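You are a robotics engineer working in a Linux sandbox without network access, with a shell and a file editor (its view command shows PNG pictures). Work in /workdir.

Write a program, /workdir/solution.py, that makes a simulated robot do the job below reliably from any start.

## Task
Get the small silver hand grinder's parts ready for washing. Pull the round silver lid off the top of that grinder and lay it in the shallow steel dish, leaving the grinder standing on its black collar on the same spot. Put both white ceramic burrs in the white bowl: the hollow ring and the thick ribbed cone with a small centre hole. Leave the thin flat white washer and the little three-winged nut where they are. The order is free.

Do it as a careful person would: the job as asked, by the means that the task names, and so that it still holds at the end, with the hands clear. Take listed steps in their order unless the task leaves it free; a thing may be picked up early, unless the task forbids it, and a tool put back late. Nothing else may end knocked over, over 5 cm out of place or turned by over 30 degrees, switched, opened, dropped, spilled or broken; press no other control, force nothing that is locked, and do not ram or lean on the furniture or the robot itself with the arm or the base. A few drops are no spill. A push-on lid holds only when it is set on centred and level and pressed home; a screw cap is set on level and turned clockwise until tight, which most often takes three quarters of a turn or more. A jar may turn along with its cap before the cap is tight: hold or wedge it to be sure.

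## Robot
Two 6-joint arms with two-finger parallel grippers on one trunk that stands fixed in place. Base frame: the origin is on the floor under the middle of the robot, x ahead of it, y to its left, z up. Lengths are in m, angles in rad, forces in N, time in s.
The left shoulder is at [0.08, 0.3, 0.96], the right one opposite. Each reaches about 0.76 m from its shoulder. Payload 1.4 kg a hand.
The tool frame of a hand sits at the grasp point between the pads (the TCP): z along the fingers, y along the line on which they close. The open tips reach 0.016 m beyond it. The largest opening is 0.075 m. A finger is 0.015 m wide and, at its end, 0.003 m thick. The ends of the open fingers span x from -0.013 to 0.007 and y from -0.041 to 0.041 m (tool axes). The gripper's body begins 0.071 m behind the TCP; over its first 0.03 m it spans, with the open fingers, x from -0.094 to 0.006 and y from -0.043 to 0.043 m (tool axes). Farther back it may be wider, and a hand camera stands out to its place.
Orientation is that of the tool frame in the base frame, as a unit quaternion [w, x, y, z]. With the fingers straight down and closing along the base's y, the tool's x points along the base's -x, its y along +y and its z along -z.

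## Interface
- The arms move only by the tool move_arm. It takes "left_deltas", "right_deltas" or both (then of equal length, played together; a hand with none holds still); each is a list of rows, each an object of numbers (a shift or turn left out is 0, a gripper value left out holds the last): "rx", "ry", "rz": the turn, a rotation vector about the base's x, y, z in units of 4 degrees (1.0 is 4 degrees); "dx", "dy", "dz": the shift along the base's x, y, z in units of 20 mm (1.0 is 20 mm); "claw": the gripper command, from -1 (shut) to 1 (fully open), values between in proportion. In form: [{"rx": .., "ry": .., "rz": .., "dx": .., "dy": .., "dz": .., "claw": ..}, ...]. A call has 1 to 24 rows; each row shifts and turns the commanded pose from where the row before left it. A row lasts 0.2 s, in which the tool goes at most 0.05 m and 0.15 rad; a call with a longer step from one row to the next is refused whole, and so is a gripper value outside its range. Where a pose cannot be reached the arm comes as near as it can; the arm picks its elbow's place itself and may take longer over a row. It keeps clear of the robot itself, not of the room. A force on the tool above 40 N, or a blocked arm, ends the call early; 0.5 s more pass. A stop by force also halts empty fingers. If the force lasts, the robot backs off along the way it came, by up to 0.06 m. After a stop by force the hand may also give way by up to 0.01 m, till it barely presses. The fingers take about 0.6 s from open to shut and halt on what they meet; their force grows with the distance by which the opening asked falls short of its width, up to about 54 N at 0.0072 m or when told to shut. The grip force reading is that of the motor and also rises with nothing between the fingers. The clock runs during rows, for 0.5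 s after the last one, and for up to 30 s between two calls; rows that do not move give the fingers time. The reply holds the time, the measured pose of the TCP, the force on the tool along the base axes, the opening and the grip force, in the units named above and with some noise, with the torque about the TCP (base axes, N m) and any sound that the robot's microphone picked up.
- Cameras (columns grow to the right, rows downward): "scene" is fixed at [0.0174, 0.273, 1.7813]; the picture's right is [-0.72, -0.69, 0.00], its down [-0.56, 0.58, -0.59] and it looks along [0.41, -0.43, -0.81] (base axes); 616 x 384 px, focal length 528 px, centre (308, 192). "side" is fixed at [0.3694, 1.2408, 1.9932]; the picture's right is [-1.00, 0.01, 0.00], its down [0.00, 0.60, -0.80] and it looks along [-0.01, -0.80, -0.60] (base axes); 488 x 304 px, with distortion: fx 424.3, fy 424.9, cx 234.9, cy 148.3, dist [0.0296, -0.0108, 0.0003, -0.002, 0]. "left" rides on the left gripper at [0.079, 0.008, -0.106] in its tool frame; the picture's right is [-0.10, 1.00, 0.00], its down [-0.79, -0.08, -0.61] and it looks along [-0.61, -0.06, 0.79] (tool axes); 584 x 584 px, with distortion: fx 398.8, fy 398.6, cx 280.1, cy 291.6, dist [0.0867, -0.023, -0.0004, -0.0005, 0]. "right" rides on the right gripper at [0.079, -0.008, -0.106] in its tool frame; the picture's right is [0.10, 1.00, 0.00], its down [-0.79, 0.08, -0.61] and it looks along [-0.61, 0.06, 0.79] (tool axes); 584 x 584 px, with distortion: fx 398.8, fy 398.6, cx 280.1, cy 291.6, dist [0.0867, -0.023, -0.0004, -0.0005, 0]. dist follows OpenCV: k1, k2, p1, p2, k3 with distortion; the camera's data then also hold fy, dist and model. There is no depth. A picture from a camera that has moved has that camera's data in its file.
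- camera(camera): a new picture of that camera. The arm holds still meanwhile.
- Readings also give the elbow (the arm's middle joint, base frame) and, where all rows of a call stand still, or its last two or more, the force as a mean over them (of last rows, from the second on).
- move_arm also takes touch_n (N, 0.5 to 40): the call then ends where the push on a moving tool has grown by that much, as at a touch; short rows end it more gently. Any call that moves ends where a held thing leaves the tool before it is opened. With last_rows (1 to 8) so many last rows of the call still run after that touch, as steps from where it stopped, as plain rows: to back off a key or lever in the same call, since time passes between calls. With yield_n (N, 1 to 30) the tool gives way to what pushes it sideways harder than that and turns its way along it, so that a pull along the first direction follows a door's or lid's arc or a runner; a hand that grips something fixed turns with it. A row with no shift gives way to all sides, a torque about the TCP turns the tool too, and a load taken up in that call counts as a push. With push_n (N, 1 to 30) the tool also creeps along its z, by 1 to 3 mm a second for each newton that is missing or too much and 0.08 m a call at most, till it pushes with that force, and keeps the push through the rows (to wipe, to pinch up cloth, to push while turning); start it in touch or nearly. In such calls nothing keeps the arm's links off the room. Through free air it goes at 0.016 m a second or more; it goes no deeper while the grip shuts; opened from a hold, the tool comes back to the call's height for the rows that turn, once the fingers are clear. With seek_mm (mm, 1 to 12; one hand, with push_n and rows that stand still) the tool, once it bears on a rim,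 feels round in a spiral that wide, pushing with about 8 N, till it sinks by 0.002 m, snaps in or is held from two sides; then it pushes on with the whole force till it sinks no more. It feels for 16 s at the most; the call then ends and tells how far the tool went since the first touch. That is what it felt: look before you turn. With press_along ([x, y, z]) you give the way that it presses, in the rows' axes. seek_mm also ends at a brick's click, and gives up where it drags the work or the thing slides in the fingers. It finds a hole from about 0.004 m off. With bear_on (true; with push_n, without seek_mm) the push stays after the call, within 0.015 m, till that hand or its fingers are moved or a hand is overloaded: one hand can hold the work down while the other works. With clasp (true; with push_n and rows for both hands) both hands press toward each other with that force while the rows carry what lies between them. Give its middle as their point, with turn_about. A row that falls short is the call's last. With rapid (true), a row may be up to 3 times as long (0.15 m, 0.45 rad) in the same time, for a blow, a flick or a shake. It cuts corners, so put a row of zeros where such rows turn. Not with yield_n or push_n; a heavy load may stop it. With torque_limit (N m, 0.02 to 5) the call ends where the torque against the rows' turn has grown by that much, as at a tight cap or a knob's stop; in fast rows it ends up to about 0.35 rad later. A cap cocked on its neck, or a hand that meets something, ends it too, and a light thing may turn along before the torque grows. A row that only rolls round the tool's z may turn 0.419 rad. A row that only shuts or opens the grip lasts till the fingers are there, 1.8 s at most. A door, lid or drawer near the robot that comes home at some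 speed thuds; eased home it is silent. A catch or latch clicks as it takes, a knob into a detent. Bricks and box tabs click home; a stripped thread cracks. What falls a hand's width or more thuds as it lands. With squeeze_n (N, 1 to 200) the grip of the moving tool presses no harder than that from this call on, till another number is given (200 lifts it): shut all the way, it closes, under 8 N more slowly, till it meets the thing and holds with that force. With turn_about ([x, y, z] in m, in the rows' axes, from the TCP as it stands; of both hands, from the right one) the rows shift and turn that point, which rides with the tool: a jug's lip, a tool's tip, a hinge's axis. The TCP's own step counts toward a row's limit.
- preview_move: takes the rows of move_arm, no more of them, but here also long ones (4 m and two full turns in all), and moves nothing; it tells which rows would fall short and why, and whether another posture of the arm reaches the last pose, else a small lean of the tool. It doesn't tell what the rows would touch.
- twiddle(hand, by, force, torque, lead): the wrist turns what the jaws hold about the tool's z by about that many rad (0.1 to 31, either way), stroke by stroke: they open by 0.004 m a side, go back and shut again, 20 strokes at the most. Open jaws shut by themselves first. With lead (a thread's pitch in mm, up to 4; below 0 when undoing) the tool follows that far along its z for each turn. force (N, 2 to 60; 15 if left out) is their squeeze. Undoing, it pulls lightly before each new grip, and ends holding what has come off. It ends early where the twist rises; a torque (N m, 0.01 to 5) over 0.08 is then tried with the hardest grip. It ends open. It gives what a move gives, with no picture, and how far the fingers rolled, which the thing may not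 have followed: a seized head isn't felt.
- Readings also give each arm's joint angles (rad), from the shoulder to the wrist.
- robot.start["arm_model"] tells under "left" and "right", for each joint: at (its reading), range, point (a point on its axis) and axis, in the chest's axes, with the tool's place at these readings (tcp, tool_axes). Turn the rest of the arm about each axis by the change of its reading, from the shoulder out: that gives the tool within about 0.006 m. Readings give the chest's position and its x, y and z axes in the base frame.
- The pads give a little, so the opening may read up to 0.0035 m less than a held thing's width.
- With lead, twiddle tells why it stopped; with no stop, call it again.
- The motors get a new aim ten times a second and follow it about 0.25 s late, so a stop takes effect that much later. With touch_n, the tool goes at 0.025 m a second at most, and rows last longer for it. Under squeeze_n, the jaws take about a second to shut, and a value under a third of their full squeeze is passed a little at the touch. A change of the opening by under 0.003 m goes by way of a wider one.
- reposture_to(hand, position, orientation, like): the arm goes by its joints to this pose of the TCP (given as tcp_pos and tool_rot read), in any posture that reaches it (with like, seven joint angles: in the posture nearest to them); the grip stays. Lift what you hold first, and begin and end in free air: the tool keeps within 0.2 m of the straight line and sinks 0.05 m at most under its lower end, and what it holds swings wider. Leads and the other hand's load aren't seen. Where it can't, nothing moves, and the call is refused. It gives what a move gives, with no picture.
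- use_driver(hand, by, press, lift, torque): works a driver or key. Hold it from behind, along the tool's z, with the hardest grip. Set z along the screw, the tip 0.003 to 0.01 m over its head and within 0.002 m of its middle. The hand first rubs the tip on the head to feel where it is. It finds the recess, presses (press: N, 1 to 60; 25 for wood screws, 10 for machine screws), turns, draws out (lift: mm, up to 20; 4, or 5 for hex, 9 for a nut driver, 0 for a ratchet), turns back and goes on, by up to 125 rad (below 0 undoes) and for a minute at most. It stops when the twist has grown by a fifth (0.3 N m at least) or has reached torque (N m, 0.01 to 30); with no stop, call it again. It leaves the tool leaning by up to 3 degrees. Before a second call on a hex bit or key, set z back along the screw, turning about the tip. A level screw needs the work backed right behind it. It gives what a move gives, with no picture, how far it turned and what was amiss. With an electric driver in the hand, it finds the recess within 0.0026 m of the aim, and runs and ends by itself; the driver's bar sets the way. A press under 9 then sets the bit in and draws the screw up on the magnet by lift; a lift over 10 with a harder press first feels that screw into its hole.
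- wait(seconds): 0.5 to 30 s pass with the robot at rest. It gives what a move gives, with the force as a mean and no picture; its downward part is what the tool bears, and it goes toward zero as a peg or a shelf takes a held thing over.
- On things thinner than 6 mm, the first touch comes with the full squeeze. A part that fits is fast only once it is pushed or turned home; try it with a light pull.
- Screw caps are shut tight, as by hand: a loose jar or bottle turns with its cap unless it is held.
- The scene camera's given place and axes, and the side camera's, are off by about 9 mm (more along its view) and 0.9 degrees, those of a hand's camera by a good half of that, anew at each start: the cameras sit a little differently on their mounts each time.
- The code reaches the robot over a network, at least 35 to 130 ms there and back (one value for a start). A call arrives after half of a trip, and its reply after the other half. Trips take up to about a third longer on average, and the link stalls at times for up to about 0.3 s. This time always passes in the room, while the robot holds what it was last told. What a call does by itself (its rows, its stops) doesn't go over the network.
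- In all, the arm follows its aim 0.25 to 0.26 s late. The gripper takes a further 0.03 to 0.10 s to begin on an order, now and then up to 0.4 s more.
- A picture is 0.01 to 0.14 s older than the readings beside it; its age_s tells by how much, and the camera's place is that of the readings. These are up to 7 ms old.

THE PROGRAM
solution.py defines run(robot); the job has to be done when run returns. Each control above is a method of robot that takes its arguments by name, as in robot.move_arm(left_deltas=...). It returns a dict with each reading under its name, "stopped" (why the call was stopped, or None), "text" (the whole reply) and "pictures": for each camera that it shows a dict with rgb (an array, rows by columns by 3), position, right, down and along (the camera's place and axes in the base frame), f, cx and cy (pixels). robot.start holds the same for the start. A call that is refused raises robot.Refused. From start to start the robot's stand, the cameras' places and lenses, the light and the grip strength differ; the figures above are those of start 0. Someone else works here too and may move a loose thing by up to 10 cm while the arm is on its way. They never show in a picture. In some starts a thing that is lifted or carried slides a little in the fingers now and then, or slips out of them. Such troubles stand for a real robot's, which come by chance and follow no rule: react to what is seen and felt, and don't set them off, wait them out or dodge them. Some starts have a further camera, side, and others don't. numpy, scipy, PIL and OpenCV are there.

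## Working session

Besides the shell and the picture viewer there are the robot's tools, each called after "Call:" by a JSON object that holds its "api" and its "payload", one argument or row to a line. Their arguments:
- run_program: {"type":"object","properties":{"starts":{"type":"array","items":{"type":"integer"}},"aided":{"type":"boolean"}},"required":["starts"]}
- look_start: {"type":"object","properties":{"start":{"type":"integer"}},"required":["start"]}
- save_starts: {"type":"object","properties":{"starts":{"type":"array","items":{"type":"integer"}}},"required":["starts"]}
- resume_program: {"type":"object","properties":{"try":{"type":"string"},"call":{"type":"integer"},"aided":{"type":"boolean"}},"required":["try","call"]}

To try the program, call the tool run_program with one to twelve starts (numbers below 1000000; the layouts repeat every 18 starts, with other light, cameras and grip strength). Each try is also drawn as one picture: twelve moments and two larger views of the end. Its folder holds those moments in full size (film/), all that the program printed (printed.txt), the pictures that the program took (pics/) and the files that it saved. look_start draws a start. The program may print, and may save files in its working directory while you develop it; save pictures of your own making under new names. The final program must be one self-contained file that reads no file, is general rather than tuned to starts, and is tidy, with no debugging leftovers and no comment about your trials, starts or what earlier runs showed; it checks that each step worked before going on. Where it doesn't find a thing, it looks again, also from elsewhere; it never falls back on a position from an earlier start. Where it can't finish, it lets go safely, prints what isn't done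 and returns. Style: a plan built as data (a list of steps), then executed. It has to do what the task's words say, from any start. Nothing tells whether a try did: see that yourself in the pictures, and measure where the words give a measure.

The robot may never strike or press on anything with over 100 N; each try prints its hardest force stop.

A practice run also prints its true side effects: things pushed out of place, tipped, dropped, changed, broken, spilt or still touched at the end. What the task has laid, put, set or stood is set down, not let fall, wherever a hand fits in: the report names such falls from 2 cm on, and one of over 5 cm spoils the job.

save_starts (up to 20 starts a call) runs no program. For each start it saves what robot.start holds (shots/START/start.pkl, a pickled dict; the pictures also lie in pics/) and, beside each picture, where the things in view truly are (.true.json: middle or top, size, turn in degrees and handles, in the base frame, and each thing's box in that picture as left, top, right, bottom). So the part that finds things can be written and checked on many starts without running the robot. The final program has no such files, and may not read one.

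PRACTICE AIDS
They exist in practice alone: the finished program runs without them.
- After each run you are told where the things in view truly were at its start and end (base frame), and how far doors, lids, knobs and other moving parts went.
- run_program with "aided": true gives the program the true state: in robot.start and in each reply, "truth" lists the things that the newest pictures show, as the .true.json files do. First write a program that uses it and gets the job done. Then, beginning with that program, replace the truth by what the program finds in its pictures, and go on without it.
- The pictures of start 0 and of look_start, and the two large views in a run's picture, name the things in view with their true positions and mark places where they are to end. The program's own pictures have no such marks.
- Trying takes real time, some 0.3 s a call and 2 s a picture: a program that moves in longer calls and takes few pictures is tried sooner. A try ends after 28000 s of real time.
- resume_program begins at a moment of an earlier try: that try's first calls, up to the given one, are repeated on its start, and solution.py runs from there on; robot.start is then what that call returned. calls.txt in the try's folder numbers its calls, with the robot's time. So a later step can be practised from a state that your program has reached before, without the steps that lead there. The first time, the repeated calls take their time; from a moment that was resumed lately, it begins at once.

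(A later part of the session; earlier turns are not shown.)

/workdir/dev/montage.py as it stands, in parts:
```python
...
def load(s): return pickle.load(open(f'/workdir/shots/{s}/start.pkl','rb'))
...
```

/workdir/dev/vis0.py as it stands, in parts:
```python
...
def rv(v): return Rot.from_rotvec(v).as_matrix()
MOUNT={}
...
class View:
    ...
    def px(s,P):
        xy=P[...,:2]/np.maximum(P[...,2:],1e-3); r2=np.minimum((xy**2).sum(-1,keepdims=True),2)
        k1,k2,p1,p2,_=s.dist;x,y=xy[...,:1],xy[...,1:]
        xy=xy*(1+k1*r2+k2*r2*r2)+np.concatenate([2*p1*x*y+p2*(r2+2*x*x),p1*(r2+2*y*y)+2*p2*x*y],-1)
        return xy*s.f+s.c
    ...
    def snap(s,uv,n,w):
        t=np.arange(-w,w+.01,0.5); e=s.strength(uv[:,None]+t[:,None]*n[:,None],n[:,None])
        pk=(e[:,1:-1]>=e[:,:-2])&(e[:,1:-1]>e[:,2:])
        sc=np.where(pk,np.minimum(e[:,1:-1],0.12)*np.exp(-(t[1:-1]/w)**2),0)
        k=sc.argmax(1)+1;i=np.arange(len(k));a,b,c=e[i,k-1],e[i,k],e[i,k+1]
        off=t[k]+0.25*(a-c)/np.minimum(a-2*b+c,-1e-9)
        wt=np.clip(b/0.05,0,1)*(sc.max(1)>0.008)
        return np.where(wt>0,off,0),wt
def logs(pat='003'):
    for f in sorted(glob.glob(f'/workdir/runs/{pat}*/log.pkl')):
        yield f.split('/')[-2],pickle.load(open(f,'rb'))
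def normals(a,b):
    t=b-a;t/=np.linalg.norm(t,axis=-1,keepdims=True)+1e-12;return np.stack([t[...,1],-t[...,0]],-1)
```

View /workdir/dev/z.png

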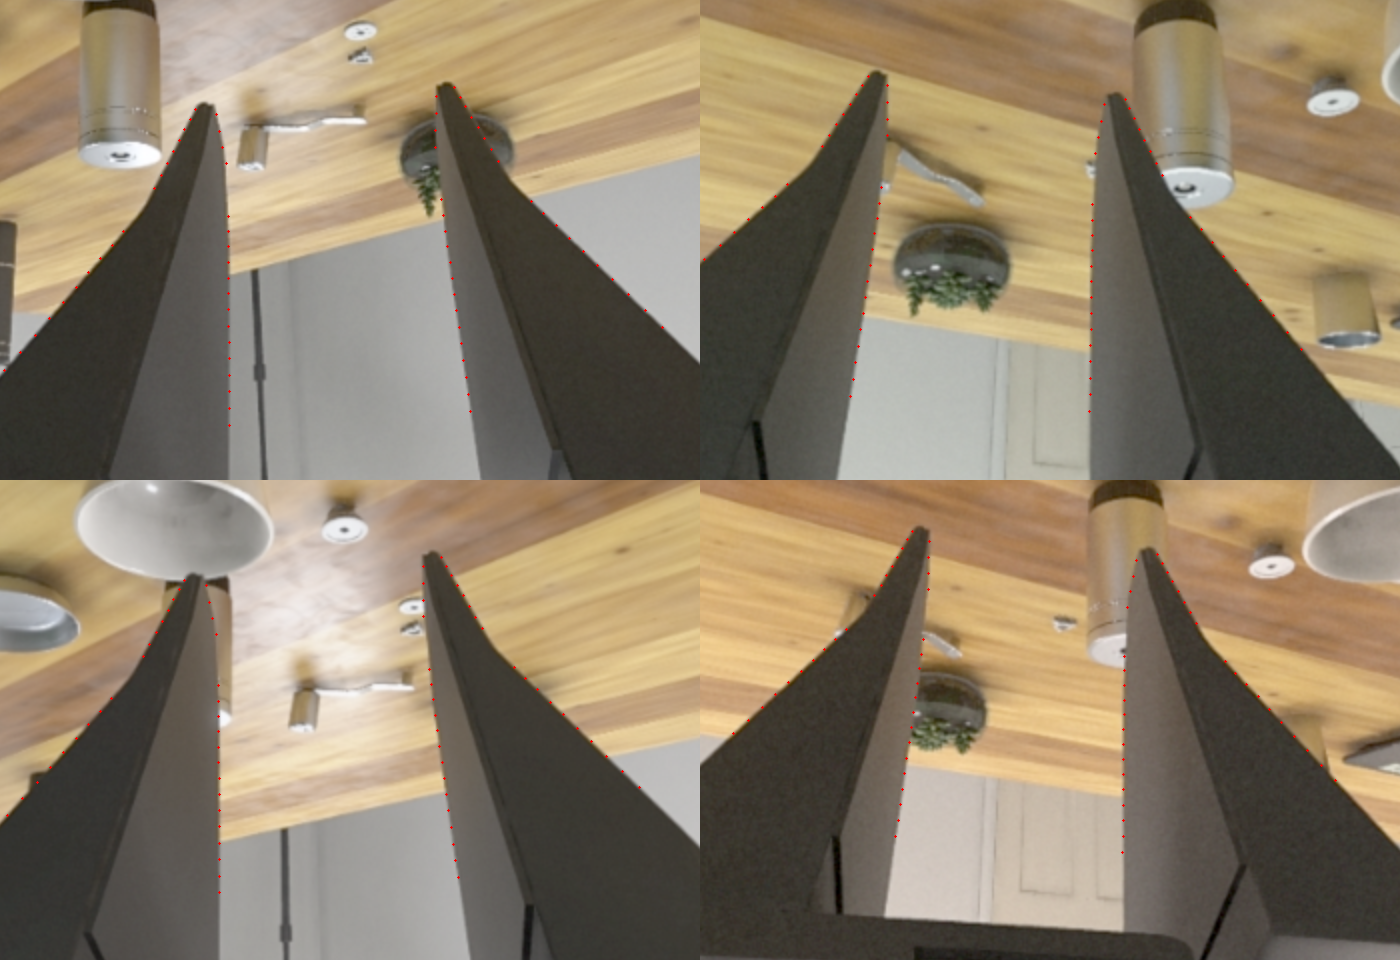

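```bash
cd /workdir/dev; cat > objfit.py <<'E'
from vis0 import *
# profile (r,z) in mm ; rims (r,z,part) part: 0 whole on the top, 1 near arc
M={
'ring':dict(prof=[(19,0),(19,14.5)],rims=[(19,14.3,1),(14.7,14.5,0)]),
'cone':dict(prof=[(8,0),(13,11),(14,14.7),(13.2,16)],rims=[(14,14.3,1),(3,14.8,0)]),
'bowl':dict(prof=[(24,0),(35,12),(41,24),(45,40),(47.8,57),(47,59)],rims=[(47.6,57,1),(44,58.5,0)]),
'dish':dict(prof=[(36,0),(49.7,23.2)],rims=[(49.5,23.2,1)]),
'grinder':dict(prof=[(21,0),(23.5,16),(23.5,105.5),(22,107)],rims=[(23.5,16,1),(23.5,99,1),(23.3,106,1),(5.5,106.5,0)]),
'cup':dict(prof=[(23,0),(23.5,52)],rims=[(23.2,52,1)]),
'washer':dict(prof=[(12,0),(12,3)],rims=[(3,3,0)]),
}
NAMES={'ring burr':'ring','cone burr':'cone','cupping bowl':'bowl','parts dish':'dish','small coffee grinder':'grinder','catch cup':'cup','click washer':'washer'}
def truths(r):
    return {v:t for t in r['truth'] for k,v in NAMES.items() if t['name'].endswith(k)}
def recipe(m,c,v,p,R):
    """sample recipe: (index a, index b, frac, phi a, phi b) on circles"""
    circ=np.array(m['prof']+[r[:2] for r in m['rims']])*1e-3;n=len(m['prof'])
    ph=np.linspace(0,2*np.pi,96,endpoint=False)
    P=c+np.stack([circ[:n,:1]*np.cos(ph),circ[:n,:1]*np.sin(ph),circ[:n,1:]+0*ph],-1).reshape(-1,3)
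    uv=v.px((P-p)@R);h=cv2.convexHull(uv.astype(np.float32),returnPoints=False)[:,0];h2=np.roll(h,-1)
    L=np.r_[0,np.cumsum(np.linalg.norm(uv[h2]-uv[h],axis=1))];s=(np.arange(60)+.5)/60*L[-1]
    k=np.searchsorted(L,s)-1;u=(s-L[k])/(L[k+1]-L[k]);a,b=h[k],h2[k]
    rec=[np.c_[a//96,b//96,u,ph[a%96],ph[b%96]]]
    to=np.arctan2(*(p-c)[[1,0]])
    for i,(r,z,part) in enumerate(m['rims']):
        if part==0 and p[2]<c[2]+z*1e-3+0.02: continue
        f=to+np.linspace(-1.1,1.1,16) if part else np.linspace(0,2*np.pi,24 if r>8 else 8,endpoint=False)
        rec.append(np.c_[0*f+n+i,0*f+n+i,0*f+.5,f-.02,f+.02])
    return np.vstack(rec)
def place(circ,rec,c):
    def pt(i,f): q=circ[i.astype(int)];return c+np.c_[q[:,0]*np.cos(f),q[:,0]*np.sin(f),q[:,1]]
    a,b=pt(rec[:,0],rec[:,3]),pt(rec[:,1],rec[:,4]);T=b-a
    return a+rec[:,2:3]*T,T/np.linalg.norm(T,axis=1,keepdims=True)
def circs(m): return np.array(m['prof']+[r[:2] for r in m['rims']])*1e-3
def finger_mask(h,mount,w,v):
    m=np.zeros((584,584),np.uint8);p,R=mount
    F=np.array([[7,0,16],[-6,0,13],[-45,0,-35],[-60,0,-64],[7,0,-64],[7,3,16],[7,8,-15],[7,22,-48],[7,26,-64]])*1e-3
    for s in (1,-1):
        cv2.fillConvexPoly(m,cv2.convexHull(v.px((F*[1,s,1]+[0,s*w/2,0]-p)@R).astype(np.int32)),1)
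    m[430:]=1
    return cv2.dilate(m,np.ones((7,7),np.uint8))
if __name__=='__main__':
    mounts=pickle.load(open('mounts.pkl','rb'));D=[]
    for name,l in logs():
        for i,r in enumerate(l):
            h=list(r['pictures'])[0]
            if h=='scene' or r['tag']=='other' or i in (2,5): continue
            v=View(r['pictures'][h]);p0,R0=MOUNT[h];Rt=v.R@R0.T;pt=v.p-Rt@p0
            mp,mR=mounts[name,h];mp=mp+[-0.0012,0,0.0015]
            T={k:np.r_[t['centre'][:2],0.9] for k,t in truths(r).items() if 'box' in t}
            B={k:t['box'] for k,t in truths(r).items() if 'box' in t}
            d=dict(name=name,tag=r['tag'],h=h,v=v,pt=pt,Rt=Rt,mp=mp,mR=mR,T=T,B=B,mask=finger_mask(h,(mp,mR),0.0378 if i in(1,4) else 0.075,v),x=np.zeros(6))
            D.append(d)
    def cam(d,x): Rt=rv(x[3:])@d['Rt'];return d['pt']+x[:3]+Rt@d['mp'],Rt@d['mR']
    SIG=np.array([.008]*3+[.07]*3)
    for d in D:
        v=d['v']
        def res(x):
            p,R=cam(d,x);r=[]
            for k,b in d['B'].items():
                P,_=place(circs(M[k]),recipe(M[k],d['T'][k],v,p,R),d['T'][k]);uv=v.px((P-p)@R);e=np.r_[uv.min(0),uv.max(0)]-b
                b=np.array(b);r.append(e*((b>1)&(b<582))*([1,1,1,0] if k=='grinder' else 1)*([1,0,1,1] if k=='grinder' else 1))
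            return np.r_[np.concatenate(r),x/SIG]
        d['x']=least_squares(res,d['x'],loss='cauchy',f_scale=3,x_scale=SIG,diff_step=None,max_nfev=30).x if d['B'] else d['x']
    C={k:circs(m) for k,m in M.items()};C0={k:c.copy() for k,c in C.items()}
    def observe(d,wd):
        v=d['v'];p,R=cam(d,d['x']);d['o']={}
        for k,c in d['T'].items():
            rec=recipe(M[k],c,v,p,R);P,T=place(C[k],rec,c);a=v.px((P-p)@R);n=normals(a,v.px((P+1e-4*T-p)@R));off,wt=v.snap(a,n,wd)
            ij=np.round(a).astype(int);ok=(ij>3).all(1)&(ij<580).all(1);ij=np.clip(ij,0,583);ok&=d['mask'][ij[:,1],ij[:,0]]==0
            d['o'][k]=(rec,a+off[:,None]*n,n,wt*ok)
    def r1(d,x,k,Ck):
        p,R=cam(d,x);rec,q,n,wt=d['o'][k];P,_=place(Ck,rec,d['T'][k]);return ((d['v'].px((P-p)@R)-q)*n).sum(1)*wt
    for it,wd in enumerate((6,4,3,3,3,2,2,2,2,2,2,2)):
        for d in D:
            if not d['T']: continue
            observe(d,wd)
            d['x']=least_squares(lambda x:np.r_[np.concatenate([r1(d,x,k,C[k]) for k in d['T']]),0.7*x/SIG],d['x'],loss='cauchy',f_scale=0.7,x_scale=SIG,max_nfev=6).x
        if it>=2:
            for k in M:
                ds=[d for d in D if k in d['T']]
                z=least_squares(lambda z:np.r_[np.concatenate([r1(d,d['x'],k,z.reshape(-1,2)) for d in ds]),(z-C0[k].ravel())/0.0003],C[k].ravel(),loss='cauchy',f_scale=0.7,x_scale=1e-3,max_nfev=5).x
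                C[k]=z.reshape(-1,2);n=len(M[k]['prof'])
                M[k]=dict(prof=[tuple(a) for a in C[k][:n]*1e3],rims=[(*a,b[2]) for a,b in zip(C[k][n:]*1e3,M[k]['rims'])])
    for k in M: print(k,np.round(C[k]*1e3,1).tolist())
    for d in D:
        if d['name'] in('003_start4','003_start0','003_start7'): print(d['name'],d['h'],d['tag'],np.round(d['x'][:3]*1e3,1),np.round(np.degrees(d['x'][3:]),1),list(d['T']))
    ims=[]
    for d in [d for d in D if d['name']=='003_start11' and d['tag'] in('ring','cone','bowl','dish','lid')][:6]:
        v=d['v'];p,R=cam(d,d['x']);im=cv2.resize(v.rgb[...,::-1],None,fx=2,fy=2)
        for k,(rec,q,n,wt) in d['o'].items():
            for u,w in zip(v.px((place(C[k],rec,d['T'][k])[0]-p)@R),wt): cv2.circle(im,tuple(np.round((u+.5)*2-.5).astype(int)),2,(0,255,0) if w>.5 else (0,0,255),-1)
        ims.append(cv2.resize(im[:640][::-1,::-1],None,fx=.65,fy=.65,interpolation=cv2.INTER_AREA))
    cv2.imwrite('z.png',np.vstack([np.hstack(ims[i:i+2]) for i in (0,2,4)]))
    pickle.dump([(d['name'],d['h'],d['tag'],d['pt'],d['Rt'],d['x'],list(d['T'])) for d in D],open('poses.pkl','wb'))
E
time python3 objfit.py
```

```text
Traceback (most recent call last):
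  File "/workdir/dev/objfit.py", line 82, in <module>
    z=least_squares(lambda z:np.r_[np.concatenate([r1(d,d['x'],k,z.reshape(-1,2)) for d in ds]),(z-C0[k].ravel())/0.0003],C[k].ravel(),loss='cauchy',f_scale=0.7,x_scale=1e-3,max_nfev=5).x
      ~~~~~~~~~~~~~^^^^^^^^^^^^^^^^^^^^^^^^^^^^^^^^^^^^^^^^^^^^^^^^^^^^^^^^^^^^^^^^^^^^^^^^^^^^^^^^^^^^^^^^^^^^^^^^^^^^^^^^^^^^^^^^^^^^^^^^^^^^^^^^^^^^^^^^^^^^^^^^^^^^^^^^^^^^^^^^^^^^^^
  File "/workdir/dev/objfit.py", line 82, in <lambda>
    z=least_squares(lambda z:np.r_[np.concatenate([r1(d,d['x'],k,z.reshape(-1,2)) for d in ds]),(z-C0[k].ravel())/0.0003],C[k].ravel(),loss='cauchy',f_scale=0.7,x_scale=1e-3,max_nfev=5).x
                                   ~~~~~~~~~~~~~~^^^^^^^^^^^^^^^^^^^^^^^^^^^^^^^^^^^^^^^^^^^^^^
ValueError: need at least one array to concatenate

real	0m8.375s
user	0m5.362s
sys	0m0.852s
```

View /workdir/dev/z.png

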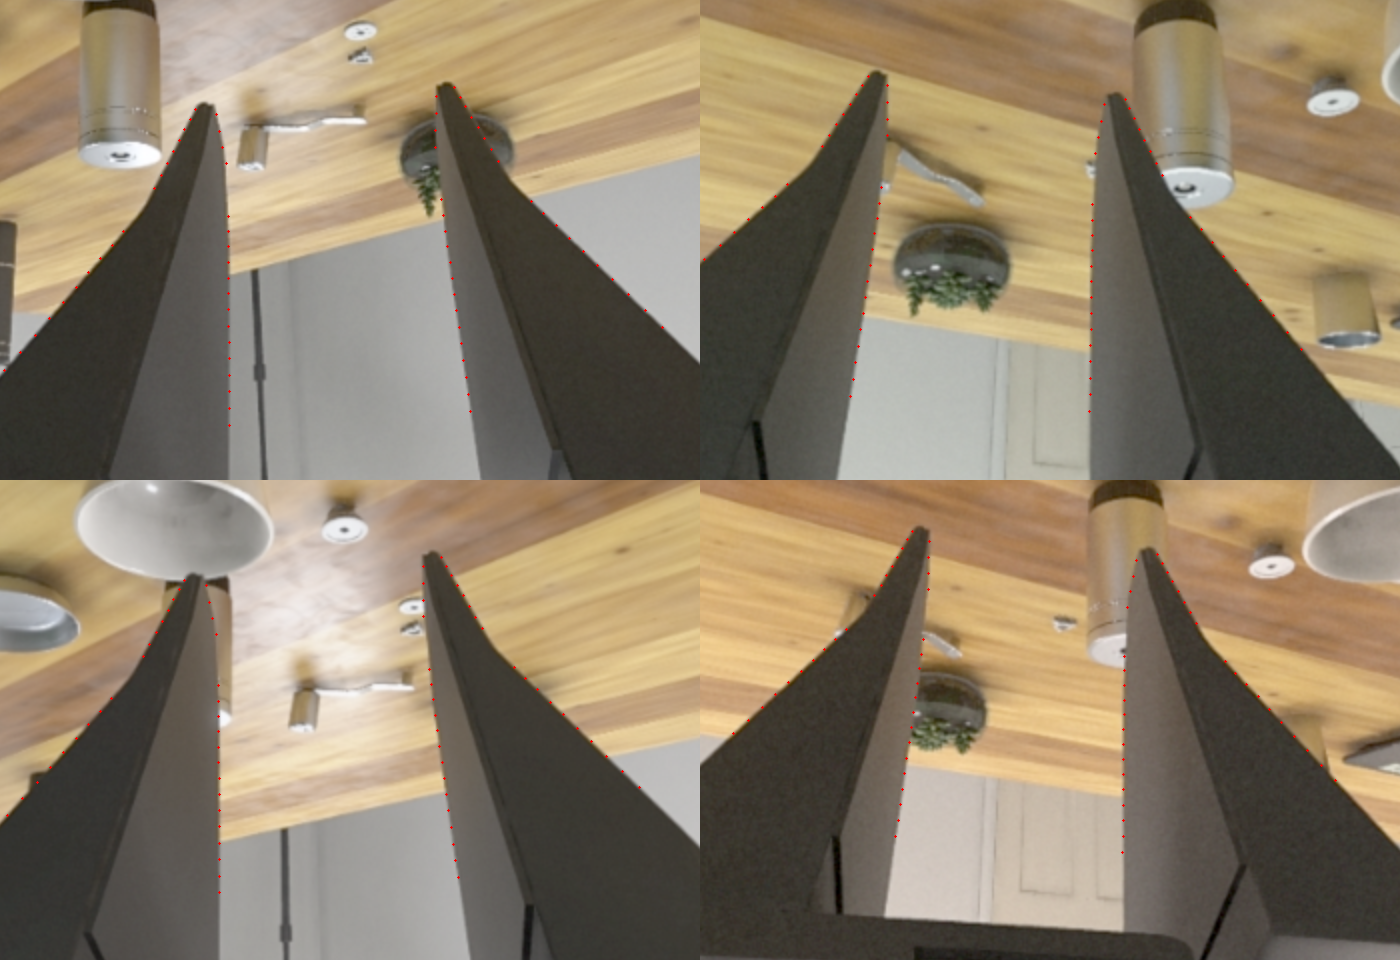

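```bash
cd /workdir/dev; python3 - <<'E'
import pickle
l=pickle.load(open('/workdir/runs/003_start0/log.pkl','rb'));print(l[8]['truth'][:3],l[8]['taken'],len(l[8]['truth']))
E
```

```text
[{'name': 'small coffee grinder', 'centre': [0.53, -0.07, 0.961], 'size': [0.047, 0.047, 0.076], 'yaw': 90.0, 'tilt': 0, 'foot_top_z': [0.923, 0.999]}, {'name': 'small grinder cone burr', 'centre': [0.54, 0.05, 0.908], 'size': [0.028, 0.028, 0.016], 'yaw': 90.0, 'tilt': 0, 'foot_top_z': [0.9, 0.916]}, {'name': 'white cupping bowl', 'centre': [0.43, 0.03, 0.929], 'size': [0.096, 0.094, 0.059], 'yaw': 90.0, 'tilt': 0, 'foot_top_z': [0.9, 0.959]}]  14
```

```bash
cd /workdir/dev; python3 - <<'E'
s=open('objfit.py').read()
s=s.replace(" for k,t in truths(r).items() if 'box' in t}\n            B={k:t['box'] for k,t in truths(r).items() if 'box' in t}"," for k,t in truths(r).items()};B=0")
a=s.index("    for d in D:\n        v=d['v']\n        def res(x):");b=s.index("    C={k:circs(m)")
s=s[:a]+'''    for d in D:
        v=d['v'];best=(-1,None)
        th=np.arange(8)*np.pi/8;J=v.J
        A=np.stack([J[...,0]*np.cos(t)**2+2*J[...,1]*np.cos(t)*np.sin(t)+J[...,2]*np.sin(t)**2 for t in th]);A=np.sqrt(np.maximum(A,0))
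        A=np.clip((A-np.roll(A,4,0))/0.05,0,1).astype(np.float32);A[:,d['mask']>0]=0
        A=np.stack([np.pad(cv2.GaussianBlur(cv2.dilate(a,np.ones((3,3))),(0,0),1.5),200) for a in A])
        sh=np.arange(-60,61,2)
        for roll in np.radians(np.arange(-6,7,2)):
          for dz in (-0.012,-0.004,0.004,0.012):
            p,R=cam(d,np.zeros(6));R=R@rv([0,0,roll]);p=p+R[:,2]*dz;U=[];N=[]
            for k,c in d['T'].items():
                P,T=place(circs(M[k]),recipe(M[k],c,v,p,R)[::2],c);ok=((P-p)@R)[:,2]>0.04;a=v.px((P-p)@R);U.append(a[ok]);N.append(normals(a,v.px((P+1e-4*T-p)@R))[ok])
            U=np.round(np.vstack(U)).astype(int);N=np.vstack(N);ok=(U>-100).all(1)&(U<684).all(1);U=U[ok];N=N[ok];o=np.round(np.arctan2(N[:,1],N[:,0])/np.pi*8).astype(int)%8
            S=sum(A[k,y+140:y+261:2,x+140:x+261:2] for k,(x,y) in zip(o,U))
            if np.max(S)>best[0]:
                j,i=np.unravel_index(S.argmax(),S.shape);best=(S.max(),p,R,U.astype(float),U+[sh[i],sh[j]])
        _,p,R,U,U2=best;c=np.median(U,0);c2=np.median(U2,0)
        r0,r1=[np.r_[(a-v.c)/v.f,1] for a in(c,c2)];w=np.cross(r1/np.linalg.norm(r1),r0/np.linalg.norm(r0));R=R@rv(w)
        Rt=R@d['mR'].T;d['x']=np.r_[p-Rt@d['mp']-d['pt'],Rot.from_matrix(Rt@d['Rt'].T).as_rotvec()]
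'''+s[b:]
s=s.replace("(6,4,3,3,3,2,2,2,2,2,2,2)","(8,6,4,4,3,3,2,2,2,2,2,2)").replace("if it>=2:","if it>=3:")
open('objfit.py','w').write(s)
E
time python3 objfit.py && echo OK
```

```text
ring [[18.9, -0.4], [19.0, 14.4], [18.8, 14.2], [14.6, 14.6]]
cone [[-25.0, -2.0], [25.9, 4.8], [13.9, -25.0], [13.6, 16.0], [13.7, 15.1], [3.1, 14.7]]
bowl [[73.0, 6.1], [35.9, -9.8], [41.0, -16.5], [125.4, 122.3], [47.8, 20.0], [47.0, 9.0], [48.1, 57.6], [45.9, 59.4]]
dish [[36.0, 0.3], [50.1, 22.5], [49.9, 22.2]]
grinder [[19.4, -0.1], [23.3, 22.4], [23.3, 105.8], [22.0, 106.6], [23.6, 16.9], [23.1, 99.1], [23.3, 105.8], [5.8, 105.7]]
cup [[23.1, 0.9], [23.5, 51.8], [23.6, 52.5]]
washer [[13.0, 0.6], [11.0, 3.4], [4.2, 3.1]]
003_start0 left survey [-1.6 -5.3  9.3] [-2.4 -5.3 -0.4] ['grinder', 'cone', 'bowl', 'ring', 'cup', 'dish', 'washer']
003_start0 left survey [-1.4 -5.4  9.8] [-2.4 -5.3 -0.4] ['grinder', 'cone', 'bowl', 'ring', 'cup', 'dish', 'washer']
003_start0 right survey [ 0.1 -1.6 -6.4] [-1.   2.6 -4. ] ['grinder', 'cone', 'bowl', 'ring', 'cup', 'dish', 'washer']
003_start0 right survey [-0.2 -1.7 -6.2] [-1.1  2.6 -4.1] ['grinder', 'cone', 'bowl', 'ring', 'cup', 'dish', 'washer']
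003_start0 left ring_far [-1.1 -8.1  5. ] [-3.  -4.6 -0.6] ['grinder', 'cone', 'bowl', 'ring', 'cup', 'dish', 'washer']
003_start0 left ring [-1.3 -7.2  6.2] [-3.  -4.7 -0.6] ['grinder', 'cone', 'bowl', 'ring', 'cup', 'dish', 'washer']
003_start0 left cone [-2.2 -7.6 12.7] [-2.9 -3.3 -0.6] ['grinder', 'cone', 'bowl', 'ring', 'cup', 'washer', 'dish']
003_start0 left bowl [ -5.  -13.8   5.8] [-4.1 -3.6 -0.5] ['grinder', 'cone', 'bowl', 'ring', 'cup', 'dish', 'washer']
003_start0 left lid [-10.6   3.6 -15.2] [-1.6  8.4 -2. ] ['grinder', 'cone', 'bowl', 'ring', 'cup', 'dish', 'washer']
003_start0 right dish [-0.5 -3.5 -1.2] [-2.3  2.6 -4.1] ['grinder', 'cone', 'bowl', 'ring', 'dish', 'cup', 'washer']
003_start0 right lid [ 2.5 -2.8 -8.8] [-1.   2.6 -3.9] ['grinder', 'cone', 'bowl', 'ring', 'dish', 'washer', 'cup']
003_start4 left survey [2.2 0.5 3.8] [-0.  -2.7 -1.6] ['grinder', 'cone', 'bowl', 'ring', 'cup', 'dish']
003_start4 left survey [ 1.2 -0.6  4.4] [ 0.  -2.7 -1.5] ['grinder', 'cone', 'bowl', 'ring', 'cup', 'dish']
003_start4 right survey [ 0.4  2.3 -1.9] [ 0.4  1.  -1.3] ['grinder', 'cone', 'bowl', 'ring', 'cup', 'dish']
003_start4 right survey [ 0.4  2.3 -2.3] [ 0.5  1.  -1.3] ['grinder', 'cone', 'bowl', 'ring', 'cup', 'dish']
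003_start4 left ring_far [-3.9  2.  -5.3] [ 0.8 -0.5 -1.6] ['grinder', 'cone', 'bowl', 'ring', 'cup', 'washer', 'dish']
003_start4 left ring [-5.4  2.3 -1.8] [ 0.4  0.2 -1.9] ['grinder', 'cone', 'bowl', 'ring', 'cup', 'washer', 'dish']
003_start4 left cone [-0.2  0.3  6.7] [ 0.6 -2.4 -1.3] ['grinder', 'cone', 'bowl', 'ring', 'washer', 'cup', 'dish']
003_start4 left bowl [ 0.1 -2.6  4.5] [ 0.1 -2.1 -1.5] ['grinder', 'cone', 'bowl', 'ring', 'cup', 'dish', 'washer']
003_start4 left lid [-1.4 -1.3  9.2] [ 0.9 -2.7 -1. ] ['grinder', 'cone', 'bowl', 'ring', 'dish', 'cup', 'washer']
003_start4 right dish [ 1.7 -0.5 -3.3] [ 0.6  1.  -1. ] ['grinder', 'cone', 'bowl', 'ring', 'dish', 'cup', 'washer']
003_start4 right lid [ 3.1 -0.9 -4.1] [ 0.4  1.6 -0.1] ['grinder', 'cone', 'bowl', 'ring', 'dish', 'cup', 'washer']
003_start7 left survey [ 3.4  3.1 -4. ] [ 2.1  1.3 -0.3] ['grinder', 'cone', 'bowl', 'ring', 'cup', 'dish']
003_start7 left survey [ 3.   2.4 -3.4] [ 2.2  1.3 -0.2] ['grinder', 'cone', 'bowl', 'ring', 'cup', 'dish']
003_start7 right survey [ 1.2 -1.8 -6.8] [-1.9  2.4  0.3] ['grinder', 'cone', 'bowl', 'ring', 'cup', 'dish']
003_start7 right survey [ 0.5 -0.6 -5.9] [-2.1  2.5  0.1] ['grinder', 'cone', 'bowl', 'ring', 'cup', 'dish']
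003_start7 left ring_far [ 3.8  1.6 -4.8] [ 2.3  1.4 -0.2] ['grinder', 'cone', 'bowl', 'ring', 'cup', 'washer', 'dish']
003_start7 left ring [ 3.8  1.8 -4.5] [ 2.4  1.4 -0.3] ['grinder', 'cone', 'bowl', 'ring', 'cup', 'washer', 'dish']
003_start7 left cone [ 4.5  1.2 -7.7] [2.4 1.4 0.4] ['grinder', 'cone', 'bowl', 'ring', 'washer', 'cup', 'dish']
003_start7 left bowl [ 4.1  2.9 -5.3] [ 2.8  0.9 -0.1] ['grinder', 'cone', 'bowl', 'ring', 'cup', 'dish', 'washer']
003_start7 left lid [ 8.7 -0.6 -5.6] [3.2 2.2 1.3] ['grinder', 'cone', 'bowl', 'ring', 'dish', 'cup', 'washer']
003_start7 right dish [ 5.1 -1.  -1.6] [-1.8  1.3  0.5] ['grinder', 'cone', 'bowl', 'ring', 'dish', 'cup', 'washer']
003_start7 right lid [  6.6  -1.7 -13.9] [-2.5  2.6  0.2] ['grinder', 'cone', 'bowl', 'ring', 'dish', 'cup', 'washer']
OK
real	2m14.615s
user	2m20.888s
sys	0m2.448s
```

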